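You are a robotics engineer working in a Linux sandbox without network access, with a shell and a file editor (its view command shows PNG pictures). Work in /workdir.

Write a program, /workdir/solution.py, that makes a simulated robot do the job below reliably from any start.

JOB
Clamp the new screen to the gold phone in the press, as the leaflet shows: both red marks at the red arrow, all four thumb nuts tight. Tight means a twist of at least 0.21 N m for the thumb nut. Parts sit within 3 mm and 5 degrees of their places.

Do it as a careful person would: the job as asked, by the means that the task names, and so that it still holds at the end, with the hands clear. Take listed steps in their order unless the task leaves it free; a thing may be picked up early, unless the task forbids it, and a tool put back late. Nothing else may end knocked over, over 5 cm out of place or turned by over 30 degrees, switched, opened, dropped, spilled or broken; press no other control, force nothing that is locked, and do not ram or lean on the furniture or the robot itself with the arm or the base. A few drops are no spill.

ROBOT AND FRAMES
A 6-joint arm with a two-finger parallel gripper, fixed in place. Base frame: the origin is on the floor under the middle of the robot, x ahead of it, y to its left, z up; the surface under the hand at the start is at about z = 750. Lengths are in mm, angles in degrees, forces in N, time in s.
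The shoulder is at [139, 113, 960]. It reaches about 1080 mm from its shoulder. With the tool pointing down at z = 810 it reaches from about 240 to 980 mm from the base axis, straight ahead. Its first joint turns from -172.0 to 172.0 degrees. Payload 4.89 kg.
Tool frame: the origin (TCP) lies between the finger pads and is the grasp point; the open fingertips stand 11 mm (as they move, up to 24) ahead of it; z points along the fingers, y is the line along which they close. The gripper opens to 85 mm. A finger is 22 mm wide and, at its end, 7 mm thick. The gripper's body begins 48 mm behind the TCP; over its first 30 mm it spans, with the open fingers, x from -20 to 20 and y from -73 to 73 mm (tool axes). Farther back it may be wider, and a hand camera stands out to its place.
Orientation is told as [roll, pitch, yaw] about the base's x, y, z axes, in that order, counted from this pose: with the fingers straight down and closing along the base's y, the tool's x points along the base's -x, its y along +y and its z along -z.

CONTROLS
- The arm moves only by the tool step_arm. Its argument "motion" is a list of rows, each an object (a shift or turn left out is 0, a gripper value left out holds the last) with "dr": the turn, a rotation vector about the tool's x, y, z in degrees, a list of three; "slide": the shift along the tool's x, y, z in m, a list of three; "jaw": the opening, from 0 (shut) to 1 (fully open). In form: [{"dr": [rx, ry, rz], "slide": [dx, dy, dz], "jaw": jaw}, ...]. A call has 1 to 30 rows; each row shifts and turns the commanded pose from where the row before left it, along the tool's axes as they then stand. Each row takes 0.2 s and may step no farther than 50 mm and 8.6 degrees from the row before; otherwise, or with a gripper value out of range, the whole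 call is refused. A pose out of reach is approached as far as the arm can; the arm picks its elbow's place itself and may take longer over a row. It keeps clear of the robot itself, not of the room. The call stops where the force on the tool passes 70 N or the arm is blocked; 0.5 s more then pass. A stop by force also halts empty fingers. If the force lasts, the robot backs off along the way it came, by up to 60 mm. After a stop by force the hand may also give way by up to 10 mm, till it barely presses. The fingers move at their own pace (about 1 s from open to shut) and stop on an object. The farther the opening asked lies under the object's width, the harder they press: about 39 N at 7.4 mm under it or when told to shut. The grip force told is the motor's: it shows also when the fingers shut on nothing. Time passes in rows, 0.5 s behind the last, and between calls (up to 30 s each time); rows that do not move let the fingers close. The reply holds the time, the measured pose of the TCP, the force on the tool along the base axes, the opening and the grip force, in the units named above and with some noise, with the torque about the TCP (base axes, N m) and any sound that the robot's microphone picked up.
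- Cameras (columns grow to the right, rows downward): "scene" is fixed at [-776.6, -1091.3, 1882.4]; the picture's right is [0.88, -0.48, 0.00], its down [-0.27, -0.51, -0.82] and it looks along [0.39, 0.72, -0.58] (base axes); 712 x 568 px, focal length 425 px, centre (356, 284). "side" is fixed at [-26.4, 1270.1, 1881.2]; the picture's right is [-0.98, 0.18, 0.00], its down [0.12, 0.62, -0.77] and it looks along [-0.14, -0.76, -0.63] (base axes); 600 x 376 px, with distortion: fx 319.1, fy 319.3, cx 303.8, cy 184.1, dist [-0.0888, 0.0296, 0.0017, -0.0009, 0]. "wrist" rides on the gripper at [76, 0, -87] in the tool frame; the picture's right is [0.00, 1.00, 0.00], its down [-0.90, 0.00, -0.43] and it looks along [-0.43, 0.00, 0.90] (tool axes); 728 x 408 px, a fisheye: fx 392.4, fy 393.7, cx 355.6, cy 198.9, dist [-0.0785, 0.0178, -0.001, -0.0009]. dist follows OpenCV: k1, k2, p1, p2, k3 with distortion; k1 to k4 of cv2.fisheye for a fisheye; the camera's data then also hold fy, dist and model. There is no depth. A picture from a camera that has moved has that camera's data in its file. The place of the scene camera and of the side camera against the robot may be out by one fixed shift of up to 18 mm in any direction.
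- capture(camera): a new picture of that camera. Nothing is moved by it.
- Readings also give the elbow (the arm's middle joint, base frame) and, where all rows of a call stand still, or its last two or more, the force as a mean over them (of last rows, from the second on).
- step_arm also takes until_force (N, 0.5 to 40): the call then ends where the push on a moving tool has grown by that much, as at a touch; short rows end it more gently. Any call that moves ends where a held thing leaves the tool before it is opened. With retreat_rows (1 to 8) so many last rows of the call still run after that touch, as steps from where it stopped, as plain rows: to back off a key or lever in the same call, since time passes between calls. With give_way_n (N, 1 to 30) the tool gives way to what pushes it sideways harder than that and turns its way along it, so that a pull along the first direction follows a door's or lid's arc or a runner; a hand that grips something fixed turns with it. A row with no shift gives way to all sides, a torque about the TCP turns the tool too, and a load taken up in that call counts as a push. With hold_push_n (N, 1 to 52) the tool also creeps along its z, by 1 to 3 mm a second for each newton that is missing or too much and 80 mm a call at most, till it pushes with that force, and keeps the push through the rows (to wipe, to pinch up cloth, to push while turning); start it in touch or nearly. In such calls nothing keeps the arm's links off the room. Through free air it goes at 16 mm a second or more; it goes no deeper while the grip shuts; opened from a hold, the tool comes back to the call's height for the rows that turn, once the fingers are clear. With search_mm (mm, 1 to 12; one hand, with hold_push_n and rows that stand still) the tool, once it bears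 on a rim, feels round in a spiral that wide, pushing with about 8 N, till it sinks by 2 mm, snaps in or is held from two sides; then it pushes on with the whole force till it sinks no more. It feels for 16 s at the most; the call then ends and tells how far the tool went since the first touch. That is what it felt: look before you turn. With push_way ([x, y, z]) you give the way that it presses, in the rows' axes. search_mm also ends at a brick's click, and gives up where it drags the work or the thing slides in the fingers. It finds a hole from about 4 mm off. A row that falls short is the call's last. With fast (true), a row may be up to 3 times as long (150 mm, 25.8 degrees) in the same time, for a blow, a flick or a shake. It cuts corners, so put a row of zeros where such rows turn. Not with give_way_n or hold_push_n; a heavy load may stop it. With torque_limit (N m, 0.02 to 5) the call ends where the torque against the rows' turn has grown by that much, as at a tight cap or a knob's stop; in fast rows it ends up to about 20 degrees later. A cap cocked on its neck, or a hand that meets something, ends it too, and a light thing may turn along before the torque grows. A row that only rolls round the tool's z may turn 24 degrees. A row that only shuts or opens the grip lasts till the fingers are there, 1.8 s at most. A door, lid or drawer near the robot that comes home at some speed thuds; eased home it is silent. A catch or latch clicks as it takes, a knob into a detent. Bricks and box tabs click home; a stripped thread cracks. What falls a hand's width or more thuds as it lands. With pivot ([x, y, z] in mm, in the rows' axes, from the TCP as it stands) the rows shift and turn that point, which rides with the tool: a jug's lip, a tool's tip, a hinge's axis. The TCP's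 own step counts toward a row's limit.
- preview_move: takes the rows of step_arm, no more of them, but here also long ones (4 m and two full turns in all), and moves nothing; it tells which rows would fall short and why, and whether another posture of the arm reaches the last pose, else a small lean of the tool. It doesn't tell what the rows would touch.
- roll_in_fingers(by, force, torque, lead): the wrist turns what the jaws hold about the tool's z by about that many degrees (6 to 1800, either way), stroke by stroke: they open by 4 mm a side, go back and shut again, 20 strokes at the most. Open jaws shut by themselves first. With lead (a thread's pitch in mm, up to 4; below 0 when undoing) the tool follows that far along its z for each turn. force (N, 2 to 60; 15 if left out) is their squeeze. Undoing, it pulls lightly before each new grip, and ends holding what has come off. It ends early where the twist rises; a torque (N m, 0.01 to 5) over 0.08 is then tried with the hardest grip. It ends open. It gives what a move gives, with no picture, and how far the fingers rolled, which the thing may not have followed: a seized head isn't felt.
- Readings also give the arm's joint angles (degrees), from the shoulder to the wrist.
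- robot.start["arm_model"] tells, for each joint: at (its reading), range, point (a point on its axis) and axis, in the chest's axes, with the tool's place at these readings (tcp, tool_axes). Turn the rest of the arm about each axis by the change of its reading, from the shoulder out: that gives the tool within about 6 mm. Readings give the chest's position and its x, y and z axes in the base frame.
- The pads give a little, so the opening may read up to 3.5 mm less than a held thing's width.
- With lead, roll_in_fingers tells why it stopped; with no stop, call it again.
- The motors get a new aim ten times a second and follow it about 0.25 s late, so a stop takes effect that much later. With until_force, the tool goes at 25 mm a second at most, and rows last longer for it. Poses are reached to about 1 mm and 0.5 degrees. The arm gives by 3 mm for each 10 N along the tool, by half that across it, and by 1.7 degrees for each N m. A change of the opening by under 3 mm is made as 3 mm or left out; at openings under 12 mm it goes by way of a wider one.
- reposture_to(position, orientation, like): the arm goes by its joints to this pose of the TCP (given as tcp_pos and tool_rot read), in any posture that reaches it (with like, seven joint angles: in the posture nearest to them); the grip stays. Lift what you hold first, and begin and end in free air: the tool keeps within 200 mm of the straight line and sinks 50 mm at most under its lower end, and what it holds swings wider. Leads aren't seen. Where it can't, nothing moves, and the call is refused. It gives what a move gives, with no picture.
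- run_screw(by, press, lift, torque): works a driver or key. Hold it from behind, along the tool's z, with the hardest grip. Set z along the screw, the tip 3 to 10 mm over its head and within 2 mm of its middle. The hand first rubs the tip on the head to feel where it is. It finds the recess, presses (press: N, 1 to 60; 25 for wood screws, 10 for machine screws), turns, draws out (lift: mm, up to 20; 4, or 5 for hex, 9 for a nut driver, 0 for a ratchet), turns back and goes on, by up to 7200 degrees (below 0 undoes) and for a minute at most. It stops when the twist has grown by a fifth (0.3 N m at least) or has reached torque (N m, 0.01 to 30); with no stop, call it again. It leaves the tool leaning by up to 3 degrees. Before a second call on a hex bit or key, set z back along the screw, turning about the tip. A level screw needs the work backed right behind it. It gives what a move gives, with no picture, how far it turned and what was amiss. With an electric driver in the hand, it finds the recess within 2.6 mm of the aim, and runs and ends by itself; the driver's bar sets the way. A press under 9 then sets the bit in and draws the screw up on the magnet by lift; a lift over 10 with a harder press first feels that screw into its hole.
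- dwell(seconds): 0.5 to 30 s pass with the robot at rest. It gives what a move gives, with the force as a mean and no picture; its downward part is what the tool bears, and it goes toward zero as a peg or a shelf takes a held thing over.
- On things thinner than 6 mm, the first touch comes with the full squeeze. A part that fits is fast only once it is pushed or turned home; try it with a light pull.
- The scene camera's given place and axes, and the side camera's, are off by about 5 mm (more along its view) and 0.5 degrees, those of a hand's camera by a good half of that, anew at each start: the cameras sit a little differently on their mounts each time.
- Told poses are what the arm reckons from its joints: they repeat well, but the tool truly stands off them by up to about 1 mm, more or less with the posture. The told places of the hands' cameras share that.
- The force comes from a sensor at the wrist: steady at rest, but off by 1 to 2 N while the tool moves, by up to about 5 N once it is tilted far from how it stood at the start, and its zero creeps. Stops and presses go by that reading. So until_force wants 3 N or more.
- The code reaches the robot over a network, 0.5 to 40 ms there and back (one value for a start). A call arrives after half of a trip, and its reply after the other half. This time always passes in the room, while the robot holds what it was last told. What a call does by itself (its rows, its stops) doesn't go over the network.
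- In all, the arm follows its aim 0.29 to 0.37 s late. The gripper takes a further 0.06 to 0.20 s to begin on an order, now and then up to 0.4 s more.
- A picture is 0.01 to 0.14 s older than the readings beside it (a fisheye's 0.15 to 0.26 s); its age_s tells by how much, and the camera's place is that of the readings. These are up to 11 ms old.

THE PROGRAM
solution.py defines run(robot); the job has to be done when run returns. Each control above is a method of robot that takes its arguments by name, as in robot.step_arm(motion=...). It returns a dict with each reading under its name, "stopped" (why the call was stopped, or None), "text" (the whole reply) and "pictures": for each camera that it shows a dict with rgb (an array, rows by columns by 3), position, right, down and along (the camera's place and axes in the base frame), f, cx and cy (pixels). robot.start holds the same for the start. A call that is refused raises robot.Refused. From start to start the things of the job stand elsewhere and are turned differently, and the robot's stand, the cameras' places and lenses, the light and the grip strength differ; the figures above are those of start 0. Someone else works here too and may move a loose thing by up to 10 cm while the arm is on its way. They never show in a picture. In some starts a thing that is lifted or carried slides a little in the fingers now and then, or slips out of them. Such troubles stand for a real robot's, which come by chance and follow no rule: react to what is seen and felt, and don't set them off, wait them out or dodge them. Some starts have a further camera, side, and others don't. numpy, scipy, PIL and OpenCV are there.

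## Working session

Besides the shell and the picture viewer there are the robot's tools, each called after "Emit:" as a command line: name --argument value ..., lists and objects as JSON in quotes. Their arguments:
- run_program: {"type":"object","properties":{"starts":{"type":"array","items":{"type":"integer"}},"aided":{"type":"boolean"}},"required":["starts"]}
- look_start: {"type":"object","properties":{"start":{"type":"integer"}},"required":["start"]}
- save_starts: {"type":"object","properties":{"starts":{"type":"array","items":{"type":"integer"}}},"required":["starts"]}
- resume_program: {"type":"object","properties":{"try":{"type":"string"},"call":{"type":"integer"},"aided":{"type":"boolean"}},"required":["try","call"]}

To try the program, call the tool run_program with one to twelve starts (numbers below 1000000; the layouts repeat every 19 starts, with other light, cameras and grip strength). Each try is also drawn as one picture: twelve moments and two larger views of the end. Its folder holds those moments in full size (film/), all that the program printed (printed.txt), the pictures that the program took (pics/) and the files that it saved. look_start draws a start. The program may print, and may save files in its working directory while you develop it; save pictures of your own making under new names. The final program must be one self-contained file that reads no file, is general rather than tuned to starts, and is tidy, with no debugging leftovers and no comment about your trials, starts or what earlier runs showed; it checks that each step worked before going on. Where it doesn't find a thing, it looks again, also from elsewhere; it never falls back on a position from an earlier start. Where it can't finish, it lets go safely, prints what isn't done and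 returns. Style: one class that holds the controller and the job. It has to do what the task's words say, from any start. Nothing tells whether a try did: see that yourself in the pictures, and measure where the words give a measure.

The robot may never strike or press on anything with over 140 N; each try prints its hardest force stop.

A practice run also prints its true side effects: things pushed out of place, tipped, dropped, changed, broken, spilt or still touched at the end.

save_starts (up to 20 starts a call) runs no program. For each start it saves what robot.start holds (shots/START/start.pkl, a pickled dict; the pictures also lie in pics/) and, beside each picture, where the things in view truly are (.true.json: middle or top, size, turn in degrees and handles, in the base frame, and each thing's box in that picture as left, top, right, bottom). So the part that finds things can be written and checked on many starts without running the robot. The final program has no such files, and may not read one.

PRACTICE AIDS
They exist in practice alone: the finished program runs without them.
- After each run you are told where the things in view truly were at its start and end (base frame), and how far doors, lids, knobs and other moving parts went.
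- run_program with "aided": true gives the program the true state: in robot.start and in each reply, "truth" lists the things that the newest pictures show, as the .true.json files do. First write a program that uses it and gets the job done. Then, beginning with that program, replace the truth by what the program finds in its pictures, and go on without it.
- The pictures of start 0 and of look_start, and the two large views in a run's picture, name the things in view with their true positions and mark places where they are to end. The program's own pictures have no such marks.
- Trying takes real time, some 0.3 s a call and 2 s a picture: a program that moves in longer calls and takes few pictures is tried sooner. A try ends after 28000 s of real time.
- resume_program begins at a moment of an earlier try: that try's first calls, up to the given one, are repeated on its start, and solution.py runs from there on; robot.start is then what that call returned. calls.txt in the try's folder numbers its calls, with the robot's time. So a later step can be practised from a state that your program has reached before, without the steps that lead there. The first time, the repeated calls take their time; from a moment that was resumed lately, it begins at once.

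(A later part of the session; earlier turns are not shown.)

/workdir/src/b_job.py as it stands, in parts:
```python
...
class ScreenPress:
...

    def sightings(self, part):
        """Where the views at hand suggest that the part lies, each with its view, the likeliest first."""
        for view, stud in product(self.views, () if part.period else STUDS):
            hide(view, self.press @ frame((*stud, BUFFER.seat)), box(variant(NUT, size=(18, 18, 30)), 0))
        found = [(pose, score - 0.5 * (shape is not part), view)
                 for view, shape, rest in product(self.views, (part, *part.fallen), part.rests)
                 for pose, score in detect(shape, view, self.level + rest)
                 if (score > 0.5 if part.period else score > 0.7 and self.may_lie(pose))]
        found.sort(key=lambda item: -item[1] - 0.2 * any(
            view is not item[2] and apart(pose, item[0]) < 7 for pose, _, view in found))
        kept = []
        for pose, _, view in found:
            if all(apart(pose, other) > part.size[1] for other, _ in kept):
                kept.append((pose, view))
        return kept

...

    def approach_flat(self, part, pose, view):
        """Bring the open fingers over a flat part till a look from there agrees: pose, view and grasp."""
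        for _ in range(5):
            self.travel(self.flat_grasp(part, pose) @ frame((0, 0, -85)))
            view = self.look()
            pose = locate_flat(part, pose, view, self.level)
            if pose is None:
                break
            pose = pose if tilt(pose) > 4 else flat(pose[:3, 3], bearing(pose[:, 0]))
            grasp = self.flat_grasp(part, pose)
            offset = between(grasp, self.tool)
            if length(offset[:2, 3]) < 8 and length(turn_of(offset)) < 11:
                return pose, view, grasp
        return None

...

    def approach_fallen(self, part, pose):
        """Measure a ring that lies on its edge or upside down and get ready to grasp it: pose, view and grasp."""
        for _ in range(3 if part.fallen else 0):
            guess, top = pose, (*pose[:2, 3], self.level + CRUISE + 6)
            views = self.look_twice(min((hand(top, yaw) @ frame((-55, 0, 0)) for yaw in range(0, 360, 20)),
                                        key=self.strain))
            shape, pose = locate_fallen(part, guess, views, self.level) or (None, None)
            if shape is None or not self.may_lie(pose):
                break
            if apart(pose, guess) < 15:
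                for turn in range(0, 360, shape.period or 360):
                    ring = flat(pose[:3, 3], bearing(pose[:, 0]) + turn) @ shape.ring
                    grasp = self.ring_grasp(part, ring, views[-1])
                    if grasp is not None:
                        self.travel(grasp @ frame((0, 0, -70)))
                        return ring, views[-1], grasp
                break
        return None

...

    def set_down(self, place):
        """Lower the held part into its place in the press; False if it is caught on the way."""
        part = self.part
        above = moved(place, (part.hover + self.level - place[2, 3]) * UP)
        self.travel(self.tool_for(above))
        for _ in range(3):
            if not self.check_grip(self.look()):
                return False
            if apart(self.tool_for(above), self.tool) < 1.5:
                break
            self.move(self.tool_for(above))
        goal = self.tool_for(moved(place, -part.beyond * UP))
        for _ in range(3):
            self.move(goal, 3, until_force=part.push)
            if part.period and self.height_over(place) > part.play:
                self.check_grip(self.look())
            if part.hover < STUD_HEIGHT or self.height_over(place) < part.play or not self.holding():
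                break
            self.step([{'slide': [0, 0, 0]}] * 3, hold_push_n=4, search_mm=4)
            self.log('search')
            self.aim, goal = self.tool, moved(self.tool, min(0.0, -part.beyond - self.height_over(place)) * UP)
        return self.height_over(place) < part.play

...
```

```bash
cd /workdir && cat > ev.sh <<'E'
#!/bin/bash
# ev.sh run [from] [n]: compact list of events
sed -e 's/^ *//' -e 's/ t0\.[0-9]>/>/g' -e 's/\.0\([],]\)/\1/g' runs/$1/trace.txt | awk "/${2:-fit_flat}/{p=1} p" | python3 -c "
import sys,re
last=''
for l in sys.stdin:
    l=l.strip(); T=' '.join(re.findall(r'TRUE(\[\[.*?t\d+\])',l)); n=re.findall(r'#\d+',l)
    if l.startswith('locate'): last=l; continue
    if l.startswith('> fit_'): print('\n'+l[2:],end=': ')
    elif l.startswith('DROP'): print('DROP',end=' ')
    elif l.startswith('move'): print('MOVE!'+re.sub(r'.*-> False ','',l)[:75],end=' ')
    elif l.startswith('approach_fallen'): print('\n  fallen',l[19:65] if 'None' not in l else 'None',' '.join(re.findall(r'TRUE(\[\[.*?t\d+\])',last)),*re.findall(r'#\d+',last),end=' ')
    elif l.startswith('approach_') and 'None' in l: print('appr0',*re.findall(r'#\d+',last),end=' ')
    elif l.startswith('take'): print('take' if 'True' in l else 'TAKE!',end=' ')
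    elif l.startswith('> put_aside'): print('aside',end=' ')
    elif l.startswith('search'): print('search',end=' ')
    elif l.startswith('sightings'): print('s%d'%l.count('P<'),end=' ')
    elif l.startswith('set_down') : print('down' if '-> True' in l else 'DOWN!'+T,end=' ')
    elif l.startswith('ring_on') and 'None' in l: print('on0',end=' ')
    elif l.startswith('> find_press_again'): print('FPA',end=' ')
    elif l.startswith('> tighten'): print('\ntighten',l[-7:]); break
print()
" | head -${3:-80} | cut -c1-${W:-330}
E
chmod +x ev.sh; for s in 12 13 14; do echo "=== $s"; ./ev.sh 030_start$s 'fit_ring'; done; echo; ./ev.sh 030_start10 fit_ring 22
```

```text
=== 12

fit_ring (buffer 0) t=226: s4 take DROP on0 s3 take down 
fit_ring (buffer 1) t=312: s2 take DROP on0 s1 take aside take down 
fit_ring (buffer 2) t=423: s0 s3 take DROP on0 s2 take down 
fit_ring (buffer 3) t=530: s1 take DROP on0 s1 appr0 #95 
  fallen ffer P<679.7 -201.0 788.7 y170.0>) -> (P<671.4 [[672, -177] z[786, 809] y88 t90] #99 take aside take down 
fit_ring (thumb nut 0) t=645: s4 take DROP on0 s3 take down 
fit_ring (thumb nut 1) t=749: s2 take DROP on0 s1 take down 
fit_ring (thumb nut 2) t=841: s0 s2 take DROP on0 s1 take down 
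fit_ring (thumb nut 3) t=977: s0 s2 take DROP on0 s0 s1 appr0 #172 
  fallen umb nut P<735.2 -300.6 752.7 y77.0>) -> (P<737 [[739, -300] z[745, 781] y-97 t90] #174 take aside take down 
=== 13

fit_ring (buffer 0) t=242: s4 take DROP on0 s3 take search down take down 
fit_ring (buffer 1) t=364: s2 take DROP on0 s1 take down 
fit_ring (buffer 2) t=446: s0 s3 TAKE! MOVE!T<574.8 -464.2 857.2 y-50.0>stopped in row 3: the held thing left the tool; TAKE! take DROP on0 s2 appr0 #91 
  fallen None [[561, -292] z[759, 782] y103 t90] #93 appr0 #94 
  fallen None [[710, -271] z[789, 801] y8 t0] #96 s3 TAKE! take down 
fit_ring (buffer 3) t=664: s1 appr0 #120 
  fallen None [[710, -271] z[789, 801] y8 t0] #122 s1 appr0 #129 
  fallen None [[703, -353] z[789, 801] y176 t0] #131 s2 appr0 #131 MOVE!T<951.7 -204.5 937.5 y8.7 t4.7>None MOVE!T<953.0 -207.3 936.7 y8.3 t5.0>None 
  fallen None [[703, -353] z[789, 801] y176 t0] #145 MOVE!T<948.8 -208.6 953.7 y8.4 t5.1>None appr0 #146 MOVE!T<944.9 -208.5 972.5 y8.4 t5.4>None 
  fallen None [[561, -292] z[759, 782] y103 t90] #148 
=== 14

fit_ring (buffer 0) t=219: s4 take DROP on0 s3 take down 
fit_ring (buffer 1) t=301: s2 take DROP on0 s1 TAKE! take aside take down take down 
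fit_ring (buffer 2) t=461: s1 appr0 #76 MOVE!T<729.6 -690.7 881.2 y-17.0 t13.0>None MOVE!T<730.4 -688.6 880.7 y-16.5 t13.0>None 
  fallen None [[655, -509] z[750, 762] y-74 t0] #78 MOVE!T<705.6 -678.4 990.0 y-16.6 t13.2>None s3 take DROP on0 s2 take down 
fit_ring (buffer 3) t=577: s1 appr0 #100 
  fallen None [[698, -251] z[789, 801] y-129 t0] #102 s3 TAKE! TAKE! take DROP on0 s2 appr0 #121 
  fallen None [[559, -341] z[789, 801] y-16 t0] #123 appr0 #124 
  fallen None [[698, -251] z[789, 801] y-129 t0] #126 s2 take down 
fit_ring (thumb nut 0) t=784: s4 take DROP on0 s3 take down take search search search DOWN![[697, -250] z[809, 824] y-170 t0] search search search DOWN![[698, -250] z[809, 824] y-170 t0] search down 
fit_ring (thumb nut 1) t=996: s2 take DROP on0 s1 take search down 
fit_ring (thumb nut 2) t=1104: s0 s2 appr0 #190 
  fallen None [[627, -370] z[750, 765] y-50 t0] #192 appr0 #201 
  fallen None [[631, -477] z[745, 781] y-29 t90] #203 s2 appr0 #225 
  fallen None [[627, -370] z[750, 765] y-50 t0] #227 appr0 #228 
  fallen None [[631, -477] z[745, 781] y-29 t90] #230 


fit_ring (buffer 0) t=260: s7 take DROP on0 s6 take down 
fit_ring (buffer 1) t=340: s5 take DROP on0 s4 MOVE!T<444.2 -388.9 798.0 y-90.3>stopped in row 2: the held thing left the tool; TAKE! take down 
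fit_ring (buffer 2) t=436: s3 MOVE!T<969.6 -110.8 1035.6 y-49.6 t37.3>stopped in row 3: the force on the tool  appr0 #74 MOVE!T<970.1 -118.9 1035.3 y-45.5 t35.2>stopped in row 3: the force on the tool  MOVE!T<973.1 -123.3 1033.1 y-39.5 t33.2>stopped in row 3: the force on the tool  
  fallen None [[647, -127] z[789, 801] y178 t0] #76 MOVE!T<939.5 -298.5 975.9 y-26.7 t28.2>stopped in row 7: the force on the tool p appr0 #77 MOVE!T<951.3 -320.7 973.4 y-16.0 t21.6>stopped in row 4: the force on the tool p MOVE!T<956.7 -329.0 979.2 y-12.3 t19.7>stopped in row 2: the held thing left the 
  fallen None [[608, -196] z[786, 809] y-4 t90] #79 MOVE!T<962.1 -320.3 982.2 y-15.2 t22.3>stopped in row 3: the force on the tool p appr0 #80 MOVE!T<967.2 -319.7 984.8 y-13.4 t20.8>stopped in row 2: the force on the tool p MOVE!T<974.9 -318.3 987.5 y-10.3 t19.9>None 
  fallen None [[647, -127] z[789, 801] y178 t0] #82 MOVE!T<961.3 -308.4 1029.8 y-12.1 t19.0>None MOVE!T<884.6 -309.4 1028.5 y-16.5 t16.2>stopped in row 3: the held thing left th s4 appr0 #90 
  fallen ffer P<516.6 -242.4 753.6 y78.0>) -> (P<517.4  [[518, -243] z[747, 770] y82 t90] #92 take aside TAKE! MOVE!T<360.7 -240.0 792.2 y-60.3>stopped in row 2: the held thing left the tool; TAKE! take DROP on0 s3 take down 
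fit_ring (buffer 3) t=657: s3 appr0 #118 
  fallen ffer P<606.8 -196.0 789.6 y39.0>) -> (P<614.9  [[608, -196] z[786, 809] y-4 t90] #120 take aside take DROP on0 s1 MOVE!T<916.2 -142.5 1039.2 y-85.9 t27.4>None appr0 #129 MOVE!T<912.8 -251.4 987.8 y-33.4 t13.2>stopped in row 12: the force on the tool  MOVE!T<912.5 -254.7 988.8 y-31.4 t12.5>None 
  fallen None [[634, -208] z[789, 801] y-65 t180] #131 MOVE!T<913.0 -254.6 990.0 y-31.0 t12.3>None MOVE!T<910.7 -252.7 1004.3 y-30.9 t12.5>stopped in row 2: the held thing left th MOVE!T<705.7 -196.7 1028.9 y-24.4 t6.1>stopped in row 6: the held thing left the MOVE!T<524.4 43.4 1031.5 y6.5 t5.5>stopped in row 9: the held thing l
fit_ring (thumb nut 0) t=809: s4 take DROP FPA FPA FPA FPA on0 s3 take FPA FPA FPA search search search DOWN![[644, -130] z[818, 834] y51 t1] FPA FPA FPA search search search DOWN![[640, -121] z[817, 833] y50 t1] FPA FPA FPA search search search DOWN![[641, -121] z[817, 833] y51 t1] aside take FPA FPA FPA search search search DO
```

```bash
cd /workdir; cat mk.sh ev.sh tr.sh; wc -l src/*.py; cat src/a_vision.py
```

```text
#!/bin/sh
# mk.sh [dev [extra]]
cd /workdir; cat src/a_vision.py src/b_job.py > solution.py
[ "$1" = dev ] && cat src/c_dev.py >> solution.py
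[ -n "$2" ] && cat $2 >> solution.py
python -m py_compile solution.py && wc -l solution.py
#!/bin/bash
# ev.sh run [from] [n]: compact list of events
sed -e 's/^ *//' -e 's/ t0\.[0-9]>/>/g' -e 's/\.0\([],]\)/\1/g' runs/$1/trace.txt | awk "/${2:-fit_flat}/{p=1} p" | python3 -c "
import sys,re
last=''
for l in sys.stdin:
    l=l.strip(); T=' '.join(re.findall(r'TRUE(\[\[.*?t\d+\])',l)); n=re.findall(r'#\d+',l)
    if l.startswith('locate'): last=l; continue
    if l.startswith('> fit_'): print('\n'+l[2:],end=': ')
    elif l.startswith('DROP'): print('DROP',end=' ')
    elif l.startswith('move'): print('MOVE!'+re.sub(r'.*-> False ','',l)[:75],end=' ')
    elif l.startswith('approach_fallen'): print('\n  fallen',l[19:65] if 'None' not in l else 'None',' '.join(re.findall(r'TRUE(\[\[.*?t\d+\])',last)),*re.findall(r'#\d+',last),end=' ')
    elif l.startswith('approach_') and 'None' in l: print('appr0',*re.findall(r'#\d+',last),end=' ')
    elif l.startswith('take'): print('take' if 'True' in l else 'TAKE!',end=' ')
    elif l.startswith('> put_aside'): print('aside',end=' ')
    elif l.startswith('search'): print('search',end=' ')
    elif l.startswith('sightings'): print('s%d'%l.count('P<'),end=' ')
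    elif l.startswith('set_down') : print('down' if '-> True' in l else 'DOWN!'+T,end=' ')
    elif l.startswith('ring_on') and 'None' in l: print('on0',end=' ')
    elif l.startswith('> find_press_again'): print('FPA',end=' ')
    elif l.startswith('> tighten'): print('\ntighten',l[-7:]); break
print()
" | head -${3:-80} | cut -c1-${W:-330}
#!/bin/bash
# tr.sh run from_regex n [grep-v regex]
sed -e 's/sightings (\([a-z ]*\)) -> /sightings /' -e 's/^ *//' -e 's/ t0\.0>/>/g' runs/$1/trace.txt | awk "/$2/{p=1} p" | grep -Ev "${4:-^\. refine|ring_grasp|^approach|^track \(press|^follow_press|^find_stud}" | head -$3 | cut -c1-${W:-175}
   386 src/a_vision.py
   831 src/b_job.py
   581 src/b_job_v1.py
   755 src/b_job_v2.py
    84 src/c_dev.py
  2637 total
"""Clamp the new screen to the gold phone in the screen press.

Lengths are in mm, angles in degrees. A pose is a 4 x 4 matrix. The frame of a part lies in the
middle of its underside, with z up and x toward its red mark.
"""
from itertools import chain, islice, product
from types import SimpleNamespace

import cv2
import numpy as np
from scipy.optimize import least_squares
from scipy.spatial import cKDTree
from scipy.spatial.transform import Rotation

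UP = np.array([0.0, 0.0, 1.0])


# ---------------------------------------------------------------------------------------- geometry

def frame(place=(0, 0, 0), turn=(0, 0, 0)):
    """Pose (or stack of poses) from a place and a rotation vector."""
    place, turn = np.broadcast_arrays(np.asarray(place, float), np.asarray(turn, float))
    pose = np.zeros(place.shape[:-1] + (4, 4))
    pose[..., :3, :3] = Rotation.from_rotvec(np.radians(turn)).as_matrix()
    pose[..., :3, 3] = place
    pose[..., 3, 3] = 1
    return pose


def flat(place, yaw=0.0):
    return frame(place, (0, 0, yaw))


def moved(pose, shift):
    return frame(shift) @ pose


def transform(pose, points):
    return np.asarray(points, float) @ np.swapaxes(pose[..., :3, :3], -1, -2) + pose[..., None, :3, 3]


def turn_of(pose):
    return np.degrees(Rotation.from_matrix(pose[:3, :3]).as_rotvec())


def between(start, end):
    """The pose end as seen from the pose start."""
    return np.linalg.solve(start, end)


def wrap(angle, period=360.0):
    return (angle + period / 2) % period - period / 2


def bearing(vector):
    return np.degrees(np.arctan2(vector[1], vector[0]))


def heading(angle):
    return np.array([np.cos(np.radians(angle)), np.sin(np.radians(angle)), 0.0])


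def tilt(pose):
    return np.degrees(np.arccos(min(1.0, abs(pose[2, 2]))))


def length(vector):
    return float(np.linalg.norm(vector))


def apart(pose, other):
    """The level distance between two poses."""
    return length(pose[:2, 3] - other[:2, 3])


# ------------------------------------------------------------------------------------- part models
# An outline has one row for each point on an edge: x, y, the outward normal, the heights of the
# wall's foot and top, and the weights of red, green and blue that are higher inside than outside.

RED, GREEN, BLUE = (1, -0.5, -0.5), (-0.5, 1, -0.5), (-0.8, 0, 0.8)
ORANGE, YELLOW = (0.8, 0, -0.8), (0.5, 0.5, -1)
DARK, LIGHT = (-1 / 3,) * 3, (1 / 3,) * 3


def edge(points, normals, heights, tone):
    return np.array([(*p, *n, *heights, *tone) for p, n in zip(points, normals)], float)


def polygon(corners, margins, counts, heights, tone):
    corners = np.array(corners, float)
    points, normals = [], []
    for i, (a, b) in enumerate(zip(corners, np.roll(corners, -1, 0))):
        along, margin = (b - a) / length(b - a), margins[i % len(margins)]
        points += list(np.linspace(a + margin * along, b - margin * along, counts[i % len(counts)]))
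        normals += [(along[1], -along[0])] * counts[i % len(counts)]
    return edge(points, normals, heights, tone)


def rectangle(x, size, margins, counts, heights, tone):
    corners = np.array([(-1, -1), (1, -1), (1, 1), (-1, 1)]) * size / 2 + (x, 0)
    return polygon(corners, margins, counts, heights, tone)


def circle(middle, diameter, count, heights, tone, hole=False):
    normals = np.array([heading(a)[:2] for a in np.arange(count) * 360 / count])
    return edge(normals * diameter / 2 + middle, -normals if hole else normals, heights, tone)


def roller(span, diameter, axis, tone):
    """A cylinder that lies along x, with its axis at this height."""
    rim = np.array([heading(angle)[:2] for angle in np.linspace(45, 135, 7)]) * diameter / 2
    ends = [(x, y, way, 0, z) for x, way in zip(span, (-1, 1)) for y, z in rim]
    sides = [(x, way * 0.483 * diameter, 0, way, 0.13 * diameter)
             for x in np.arange(span[0] + 1.5, span[1] - 1, 1.5) for way in (-1, 1)]
    return np.array([(*row[:4], axis - row[4], axis + row[4], *tone) for row in ends + sides])


def model(name, outlines, **figures):
    return SimpleNamespace(name=name, outline=np.vstack(outlines), **figures)


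def variant(record, **changes):
    return SimpleNamespace(**{**vars(record), **changes})


STUDS = np.array([(72, 41), (-72, -41), (72, -41), (-72, 41)], float)  # in crosswise order
STUD_HEIGHT, PITCH = 61.0, 1.25

BASE = model('press', [
    rectangle(0, (180, 110), (4,), (14, 9), (0, 10.6), DARK),
    polygon([(70.3, -13.6), (88.1, 0), (70.3, 13.6)], (5,), (5,), (10.7, 10.7), RED)],
    size=(180, 110, 10.6), spot=(76.5, 10.7, 18), tone=RED, period=360, grain=3, rests=(0,))
PRESS = variant(BASE, outline=np.vstack([
    rectangle(0, (122, 58), (28, 18), (12, 5), (15.4, 15.4), GREEN), BASE.outline]))
STUD_TOPS = [model('stud', [circle((0, 0), 6.3, 16, (0, 0), tone)], size=(8, 8, 0), period=0)
             for tone in (LIGHT, DARK)]  # they mirror the lamp or the hand

# Figures for handling: the width between the fingers, their opening and squeeze, the height of their
# tips on the part; its height in the press (seat) and before it is lowered (hover), how far beyond the
# seat it is aimed, with what push at most, and how far over the seat it may be let go (play).

PHONE = model('phone', [
    rectangle(-6, (70, 44), (3,), (10, 6), (7.1, 7.1), DARK),
    rectangle(0, (115, 50.4), (8,), (14, 6), (7.1, 7.1), BLUE),
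    rectangle(53, (7, 24), (2.5, 3), (2, 7), (7.1, 7.1), RED)],
    size=(124, 59, 9), spot=(53, 7.1, 14), tone=RED, period=360, grain=3, rests=(16, 0), fallen=(),
    width=59, opening=72, squeeze=54, tips=1.5, soft=False, seat=15.4, hover=32, beyond=5, push=4, play=6)
SCREEN = model('screen', [
    rectangle(0, (119.3, 54.3), (8,), (16, 8), (0, 2.6), DARK),
    rectangle(53, (7.5, 24.5), (2.5, 3), (2, 8), (2.6, 2.6), RED),
    circle((-53.5, 0), 7.2, 8, (2.6, 2.6), LIGHT)],
    size=(119.3, 54.3, 2.6), spot=(53, 2.6, 14), tone=RED, period=360, grain=3, rests=(16, 0), fallen=(),
    width=54.3, opening=68, squeeze=51, tips=-0.7, soft=False, seat=22.5, hover=36, beyond=3, push=4, play=7)
PAD = model('foam pad', [
    rectangle(0, (123.5, 58.6), (8,), (18, 12), (0, 8), ORANGE)],
    size=(123.5, 58.6, 8), spot=(0, 8, 70), tone=ORANGE, period=180, grain=8, rests=(16, 0), fallen=(),
    width=58.6, opening=72, squeeze=50, tips=1.5, soft=True, seat=25.1, hover=38, beyond=3, push=4, play=6)
PLATE = model('pressure plate', [
    rectangle(0, (172, 106), (4,), (16, 12), (0, 6), BLUE),
    rectangle(0, (52, 18), (5,), (6, 3), (6, 28), np.negative(BLUE)),
    *[circle(stud, 10, 6, (0, 6), BLUE, hole=True) for stud in STUDS]],
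    size=(172, 106, 6), spot=(0, 6, 120), tone=BLUE, period=180, grain=12, rests=(0,), fallen=(),
    width=18, opening=40, squeeze=6, tips=9, soft=False, seat=33.1, hover=68, beyond=3, push=10, play=6)
PLATE_RIM = variant(PLATE, outline=PLATE.outline[:-24])  # without the holes, which the rings cover

# The ways a fallen ring may lie; ring is its own pose in such a shape.
BUFFER_ON_EDGE = model('buffer', [
    roller((-6, 6), 17.7, 8.85, YELLOW)],
    size=(12, 18, 17.7), spot=(0, 9, 19), tone=YELLOW, period=180, grain=2, ring=frame((-6, 0, 8.85), (0, 90, 0)))
NUT_ON_EDGE = model('thumb nut', [
    roller((-3.5, 7.5), 27.4, 13.7, DARK),
    roller((-7.5, -3.5), 16, 13.7, ORANGE)[np.r_[:7, 14:16]]],
    size=(15, 28, 27.4), spot=(2, 14, 24), tone=DARK, period=360, grain=2, ring=frame((-7, 0, 13.7), (0, 90, 0)))
NUT_OVERTURNED = model('thumb nut', [
    circle((0, 0), 27.4, 30, (0, 11), DARK),
    circle((0, 0), 16, 14, (11, 15), ORANGE)],
    size=(28, 28, 15), spot=(0, 6, 34), tone=DARK, period=0, grain=2, ring=frame((0, 0, 14), (0, 180, 0)))

BUFFER = model('buffer', [
    circle((0, 0), 17.7, 32, (0.2, 12), YELLOW),
    circle((0, 0), 8.9, 10, (12, 12), LIGHT, hole=True)],
    size=(18, 18, 12), spot=(0, 8, 19), tone=YELLOW, period=0, grain=3, rests=(3, 39), fallen=(BUFFER_ON_EDGE,),
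    width=17.7, opening=32, squeeze=14.5, tips=6, soft=True, seat=39.1, hover=68, beyond=-4, push=8, play=14)
NUT = model('thumb nut', [
    circle((0, 0), 27.4, 36, (2.3, 14), DARK),
    circle((0, 0), 8.35, 10, (14, 14), LIGHT, hole=True)],
    size=(28, 28, 14), spot=(0, 9.5, 30), tone=DARK, period=0, grain=3, rests=(3, 39),
    fallen=(NUT_ON_EDGE, NUT_OVERTURNED),
    width=27.4, opening=42, squeeze=22, tips=6, soft=False, seat=58.7, hover=68, beyond=5, push=4, play=1.2)


# ------------------------------------------------------------------------------------------ vision

PINHOLE = (1 / 3, 2 / 15, 17 / 315, 62 / 2835)  # the series of the tangent, as a fisheye's distortion


def fingertip(gap):
    """How far the fingertips stand ahead of the TCP at this opening."""
    return np.interp(gap, (0, 18, 28.5, 40.5, 50.4, 59, 70.5, 85.2),
                     (23.8, 24.1, 23.5, 22.5, 20.8, 19.0, 16.0, 10.7))


def project(view, points):
    local = (points - view.pose[:3, 3]) @ view.pose[:3, :3]
    radius = np.hypot(local[..., 0], local[..., 1]) + 1e-9
    angle = np.minimum(np.arctan2(radius, local[..., 2]), 1.5)
    bent = angle * np.polyval(view.lens, angle * angle)
    return local[..., :2] * (bent / radius)[..., None] * view.focal + view.centre


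def rays(view, pixels):
    plane = (np.asarray(pixels, float) - view.centre) / view.focal
    angle = bent = np.linalg.norm(plane, axis=-1, keepdims=True) + 1e-9
    for _ in range(8):
        angle = bent / np.polyval(view.lens, angle * angle)
    return np.concatenate([plane * np.sin(angle) / bent, np.cos(angle)], -1) @ view.pose[:3, :3].T


def sample(image, pixels):
    """Values of an image at a two-dimensional array of pixels; NaN where it shows nothing."""
    return cv2.remap(image, pixels.astype(np.float32), None, cv2.INTER_LINEAR,
                     borderMode=cv2.BORDER_CONSTANT, borderValue=(np.nan,) * 3)


def hide(view, pose, corners):
    """Blank out a convex body in the view."""
    corners = np.asarray(corners, float)
    points = (corners[:, None] + corners[None]).reshape(-1, 3) / 2
    hull = cv2.convexHull(project(view, transform(pose, points)).round().astype(np.int32))
    covered = cv2.fillConvexPoly(np.zeros(view.rgb.shape[:2], np.uint8), hull, 1) > 0
    view.rgb[covered] = view.log[covered] = np.nan


def make_view(picture, mount):
    """A picture with its camera; mount is the error in the camera's told pose."""
    told = frame(picture['position'])
    axes = np.column_stack([picture['right'], picture['down'], picture['along']])
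    told[:3, :3] = Rotation.from_matrix(axes).as_matrix()
    rgb = cv2.GaussianBlur(np.asarray(picture['rgb'], np.float32), (0, 0), 0.7)
    return SimpleNamespace(
        told=told, pose=told @ mount, rgb=rgb, log=np.log(rgb + 10),
        focal=np.array([picture['f'], picture.get('fy', picture['f'])]),
        centre=np.array([picture['cx'], picture['cy']]),
        lens=np.r_[np.asarray(picture['dist'] if picture.get('model') == 'fisheye' else PINHOLE)[3::-1], 1])


def hide_fingers(view, tool, gap):
    half, tip = gap / 2, fingertip(gap)
    for side in (-1, 1):
        finger = [(half - 1, tip + 1), (half + 9, tip + 1), (half - 1, tip - 45), (half + 17, tip - 32)]
        linkage = [(half, tip - 46), (half + 24, tip - 46), (66, -66), (66, -85), (0, -85), (0, -55)]
        hide(view, tool, [(x, side * y, z) for x in (-12, 12) for y, z in finger])
        hide(view, tool, [(x, side * y, z) for x in (-20, 20) for y, z in linkage])


def silhouette(part, poses, view):
    """The outline's points in the part's frame: each wall's top if it faces away, else its foot."""
    outline = part.outline
    eye = np.einsum('...ji,...j->...i', poses[..., :3, :3], view.pose[:3, 3] - poses[..., :3, 3])
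    facing = ((eye[..., None, :2] - outline[:, :2]) * outline[:, 2:4]).sum(-1) > 0
    height = np.where(facing, outline[:, 4], outline[:, 5])[..., None]
    points = np.concatenate([np.broadcast_to(outline[:, :2], facing.shape + (2,)), height], -1)
    return points, np.pad(outline[:, 2:4], ((0, 0), (0, 1)))


def contrast(part, poses, views, probe):
    """For each pose, how well the colours on both sides of the outline fit the part (1 at best)."""
    total = 0
    for view in views:
        points, normals = silhouette(part, poses, view)
        inner, outer = (sample(view.log, project(view, transform(poses, points + step * normals)))
                        for step in (-probe, probe))
        step = np.nan_to_num(((inner - outer) * part.outline[:, 6:]).sum(-1))
        total = total + np.tanh(step / 0.35).mean(-1)
    return total / len(views)


def climb(part, pose, views, grain, free=(0, 1, 5)):
    """Shift and turn a pose by ever finer steps, along its free axes, toward the best contrast."""
    moves = np.zeros((3 ** len(free), 6))
    moves[:, free] = list(product((0, -1, 1), repeat=len(free)))
    moves[:, 3:] *= 100 / max(part.size[0], 25)
    middle = frame((0, 0, part.size[2] / 2))
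    while grain > 0.6:
        for _ in range(3):
            poses = pose @ middle @ frame(moves[:, :3] * grain, moves[:, 3:] * grain) @ np.linalg.inv(middle)
            scores = contrast(part, poses, views, max(grain, 1.5))
            pose = poses[scores.argmax()]
            if scores.argmax() == 0:
                break
        grain /= 2
    return pose, scores.max()


def spots(part, view, level, near=None, radius=650):
    """Places on the bench where a patch of the part's telling colour stands out."""
    _, height, size = part.spot
    pitch = min(size / 9, 6)
    middle = np.r_[(view.pose[:3, 3] if near is None else near)[:2], level + height]
    steps = np.arange(-radius - size, radius + size, pitch)
    grid = middle + np.stack([*np.meshgrid(steps, steps), np.zeros((len(steps),) * 2)], -1)
    tone = sample(view.log @ np.float32(part.tone), project(view, grid))
    seen = np.isfinite(tone).astype(np.float32)
    core, surround = (cv2.GaussianBlur(np.nan_to_num(tone), (0, 0), width / pitch)
                      / (cv2.GaussianBlur(seen, (0, 0), width / pitch) + 1e-6) for width in (size / 3.5, size / 1.5))
    response = (core - surround) * seen * (np.linalg.norm(grid - middle, axis=-1) < radius)
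    peaks = (response > 0.15) & (response >= cv2.dilate(response, np.ones((9, 9), np.uint8)))
    return grid[peaks][np.argsort(-response[peaks])[:20]]


def detect(part, view, level, near=None, radius=650):
    """Level poses of the part that the view suggests, with their scores, the best first."""
    turns = flat((0, 0, 0))[None]
    if part.period:
        turns = frame(turn=np.arange(0, part.period, 3.0)[:, None] * UP)
    found = []
    for spot in spots(part, view, level, near, radius):
        poses = frame(spot) @ turns @ frame((-part.spot[0], 0, -part.spot[1]))
        pose = poses[contrast(part, poses, [view], part.grain).argmax()]
        poses = pose @ frame([(x, y, 0) for x, y in product(np.arange(-4, 5) * part.grain, repeat=2)])
        pose = poses[contrast(part, poses, [view], part.grain).argmax()]
        found.append(climb(part, pose, [view], part.grain, (0, 1, 5) if part.period else (0, 1)))
    return sorted(found, key=lambda item: -item[1])


def find_edges(part, pose, view, reach):
    """Where the outline's edges lie in the view, looking reach pixels to either side."""
    points, normals = silhouette(part, pose, view)
    pixels = project(view, transform(pose, points))
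    along = project(view, transform(pose, points + 0.1 * np.cross(UP, normals))) - pixels
    along /= np.linalg.norm(along, axis=1, keepdims=True) + 1e-12
    across = along[:, ::-1] * (1, -1)
    outward = project(view, transform(pose, points + 0.1 * normals)) - pixels
    across *= np.sign((outward * across).sum(1, keepdims=True))
    steps = np.arange(-reach - 1, reach + 1.1, 0.25)
    line = pixels[:, None] + steps[:, None] * across[:, None]
    colours = np.mean([sample(view.rgb, line + k * along[:, None]) for k in (-1, 0, 1)], 0)
    profile = (colours * part.outline[:, None, 6:]).sum(-1)
    drop = np.nan_to_num(profile[:, :-8] - profile[:, 8:], nan=-1e3)
    top, rows = drop.argmax(1), np.arange(len(drop))
    before, after = drop[rows, top - 1], drop[rows, np.minimum(top + 1, drop.shape[1] - 1)]
    good = (top > 0) & (top < drop.shape[1] - 1) & (drop[rows, top] > 4) & (np.minimum(before, after) > 0)
    weight = np.maximum(drop - 0.7 * drop[rows, top, None], 0) * (abs(np.arange(drop.shape[1]) - top[:, None]) < 7)
    offset = weight @ steps[4:-4] / (weight.sum(1) + 1e-9)
    visible = np.isfinite(profile[:, len(steps) // 2]).sum()
    return points[good], (pixels + offset[:, None] * across)[good], across[good], visible


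def refine(part, pose, views, spread, mount=None):
    """Fit a pose to the edges in the views; spread tells how far each of its six axes may be off.

    With mount, the camera's mounting error is fitted as well. The result holds the pose, the share
    of the outline that is in view and the share of this that lies on edges.
    """
    spread = np.r_[spread, (4, 4, 4, 0.6, 0.6, 0.6), 0.4, np.full(3 * len(views), 0.25)]
    free = spread > 0
    free[6:12], free[13:] = mount is not None, len(views) > 1
    middle = frame((0, 0, part.size[2] / 2))

    def state(x):
        """The pose, the mount, the blur's shift of the edges and each camera with its own error."""
        values = np.zeros(len(spread))
        values[free] = x * spread[free]
        fitted = None if mount is None else mount @ frame(values[6:9], values[9:12])
        cameras = [variant(v, pose=moved(v.pose if mount is None else v.told @ fitted, shift))
                   for v, shift in zip(views, values[13:].reshape(-1, 3))]
        return pose @ middle @ frame(values[:3], values[3:6]) @ np.linalg.inv(middle), fitted, values[12], cameras

    def misses(x):
        now, _, blur, cameras = state(x)
        return np.concatenate([((project(camera, transform(now, points)) - pixels) * across).sum(1) + blur
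                               for camera, (points, pixels, across, _) in zip(cameras, edges)])

    def residuals(x):
        miss = misses(x) / (0.2 * reach)
        return np.r_[np.sign(miss) * np.sqrt(np.log1p(miss * miss)), x]

    x = np.zeros(free.sum())
    for reach in (5, 3, 2):
        now, _, _, cameras = state(x)
        edges = [find_edges(part, now, camera, reach) for camera in cameras]
        x = least_squares(residuals, x, max_nfev=8).x
    now, fitted, _, _ = state(x)
    visible = sum(item[3] for item in edges)
    return SimpleNamespace(pose=now, mount=fitted, seen=visible / len(part.outline) / len(views),
                           support=(abs(misses(x)) < 0.8).sum() / max(visible, 1))
```

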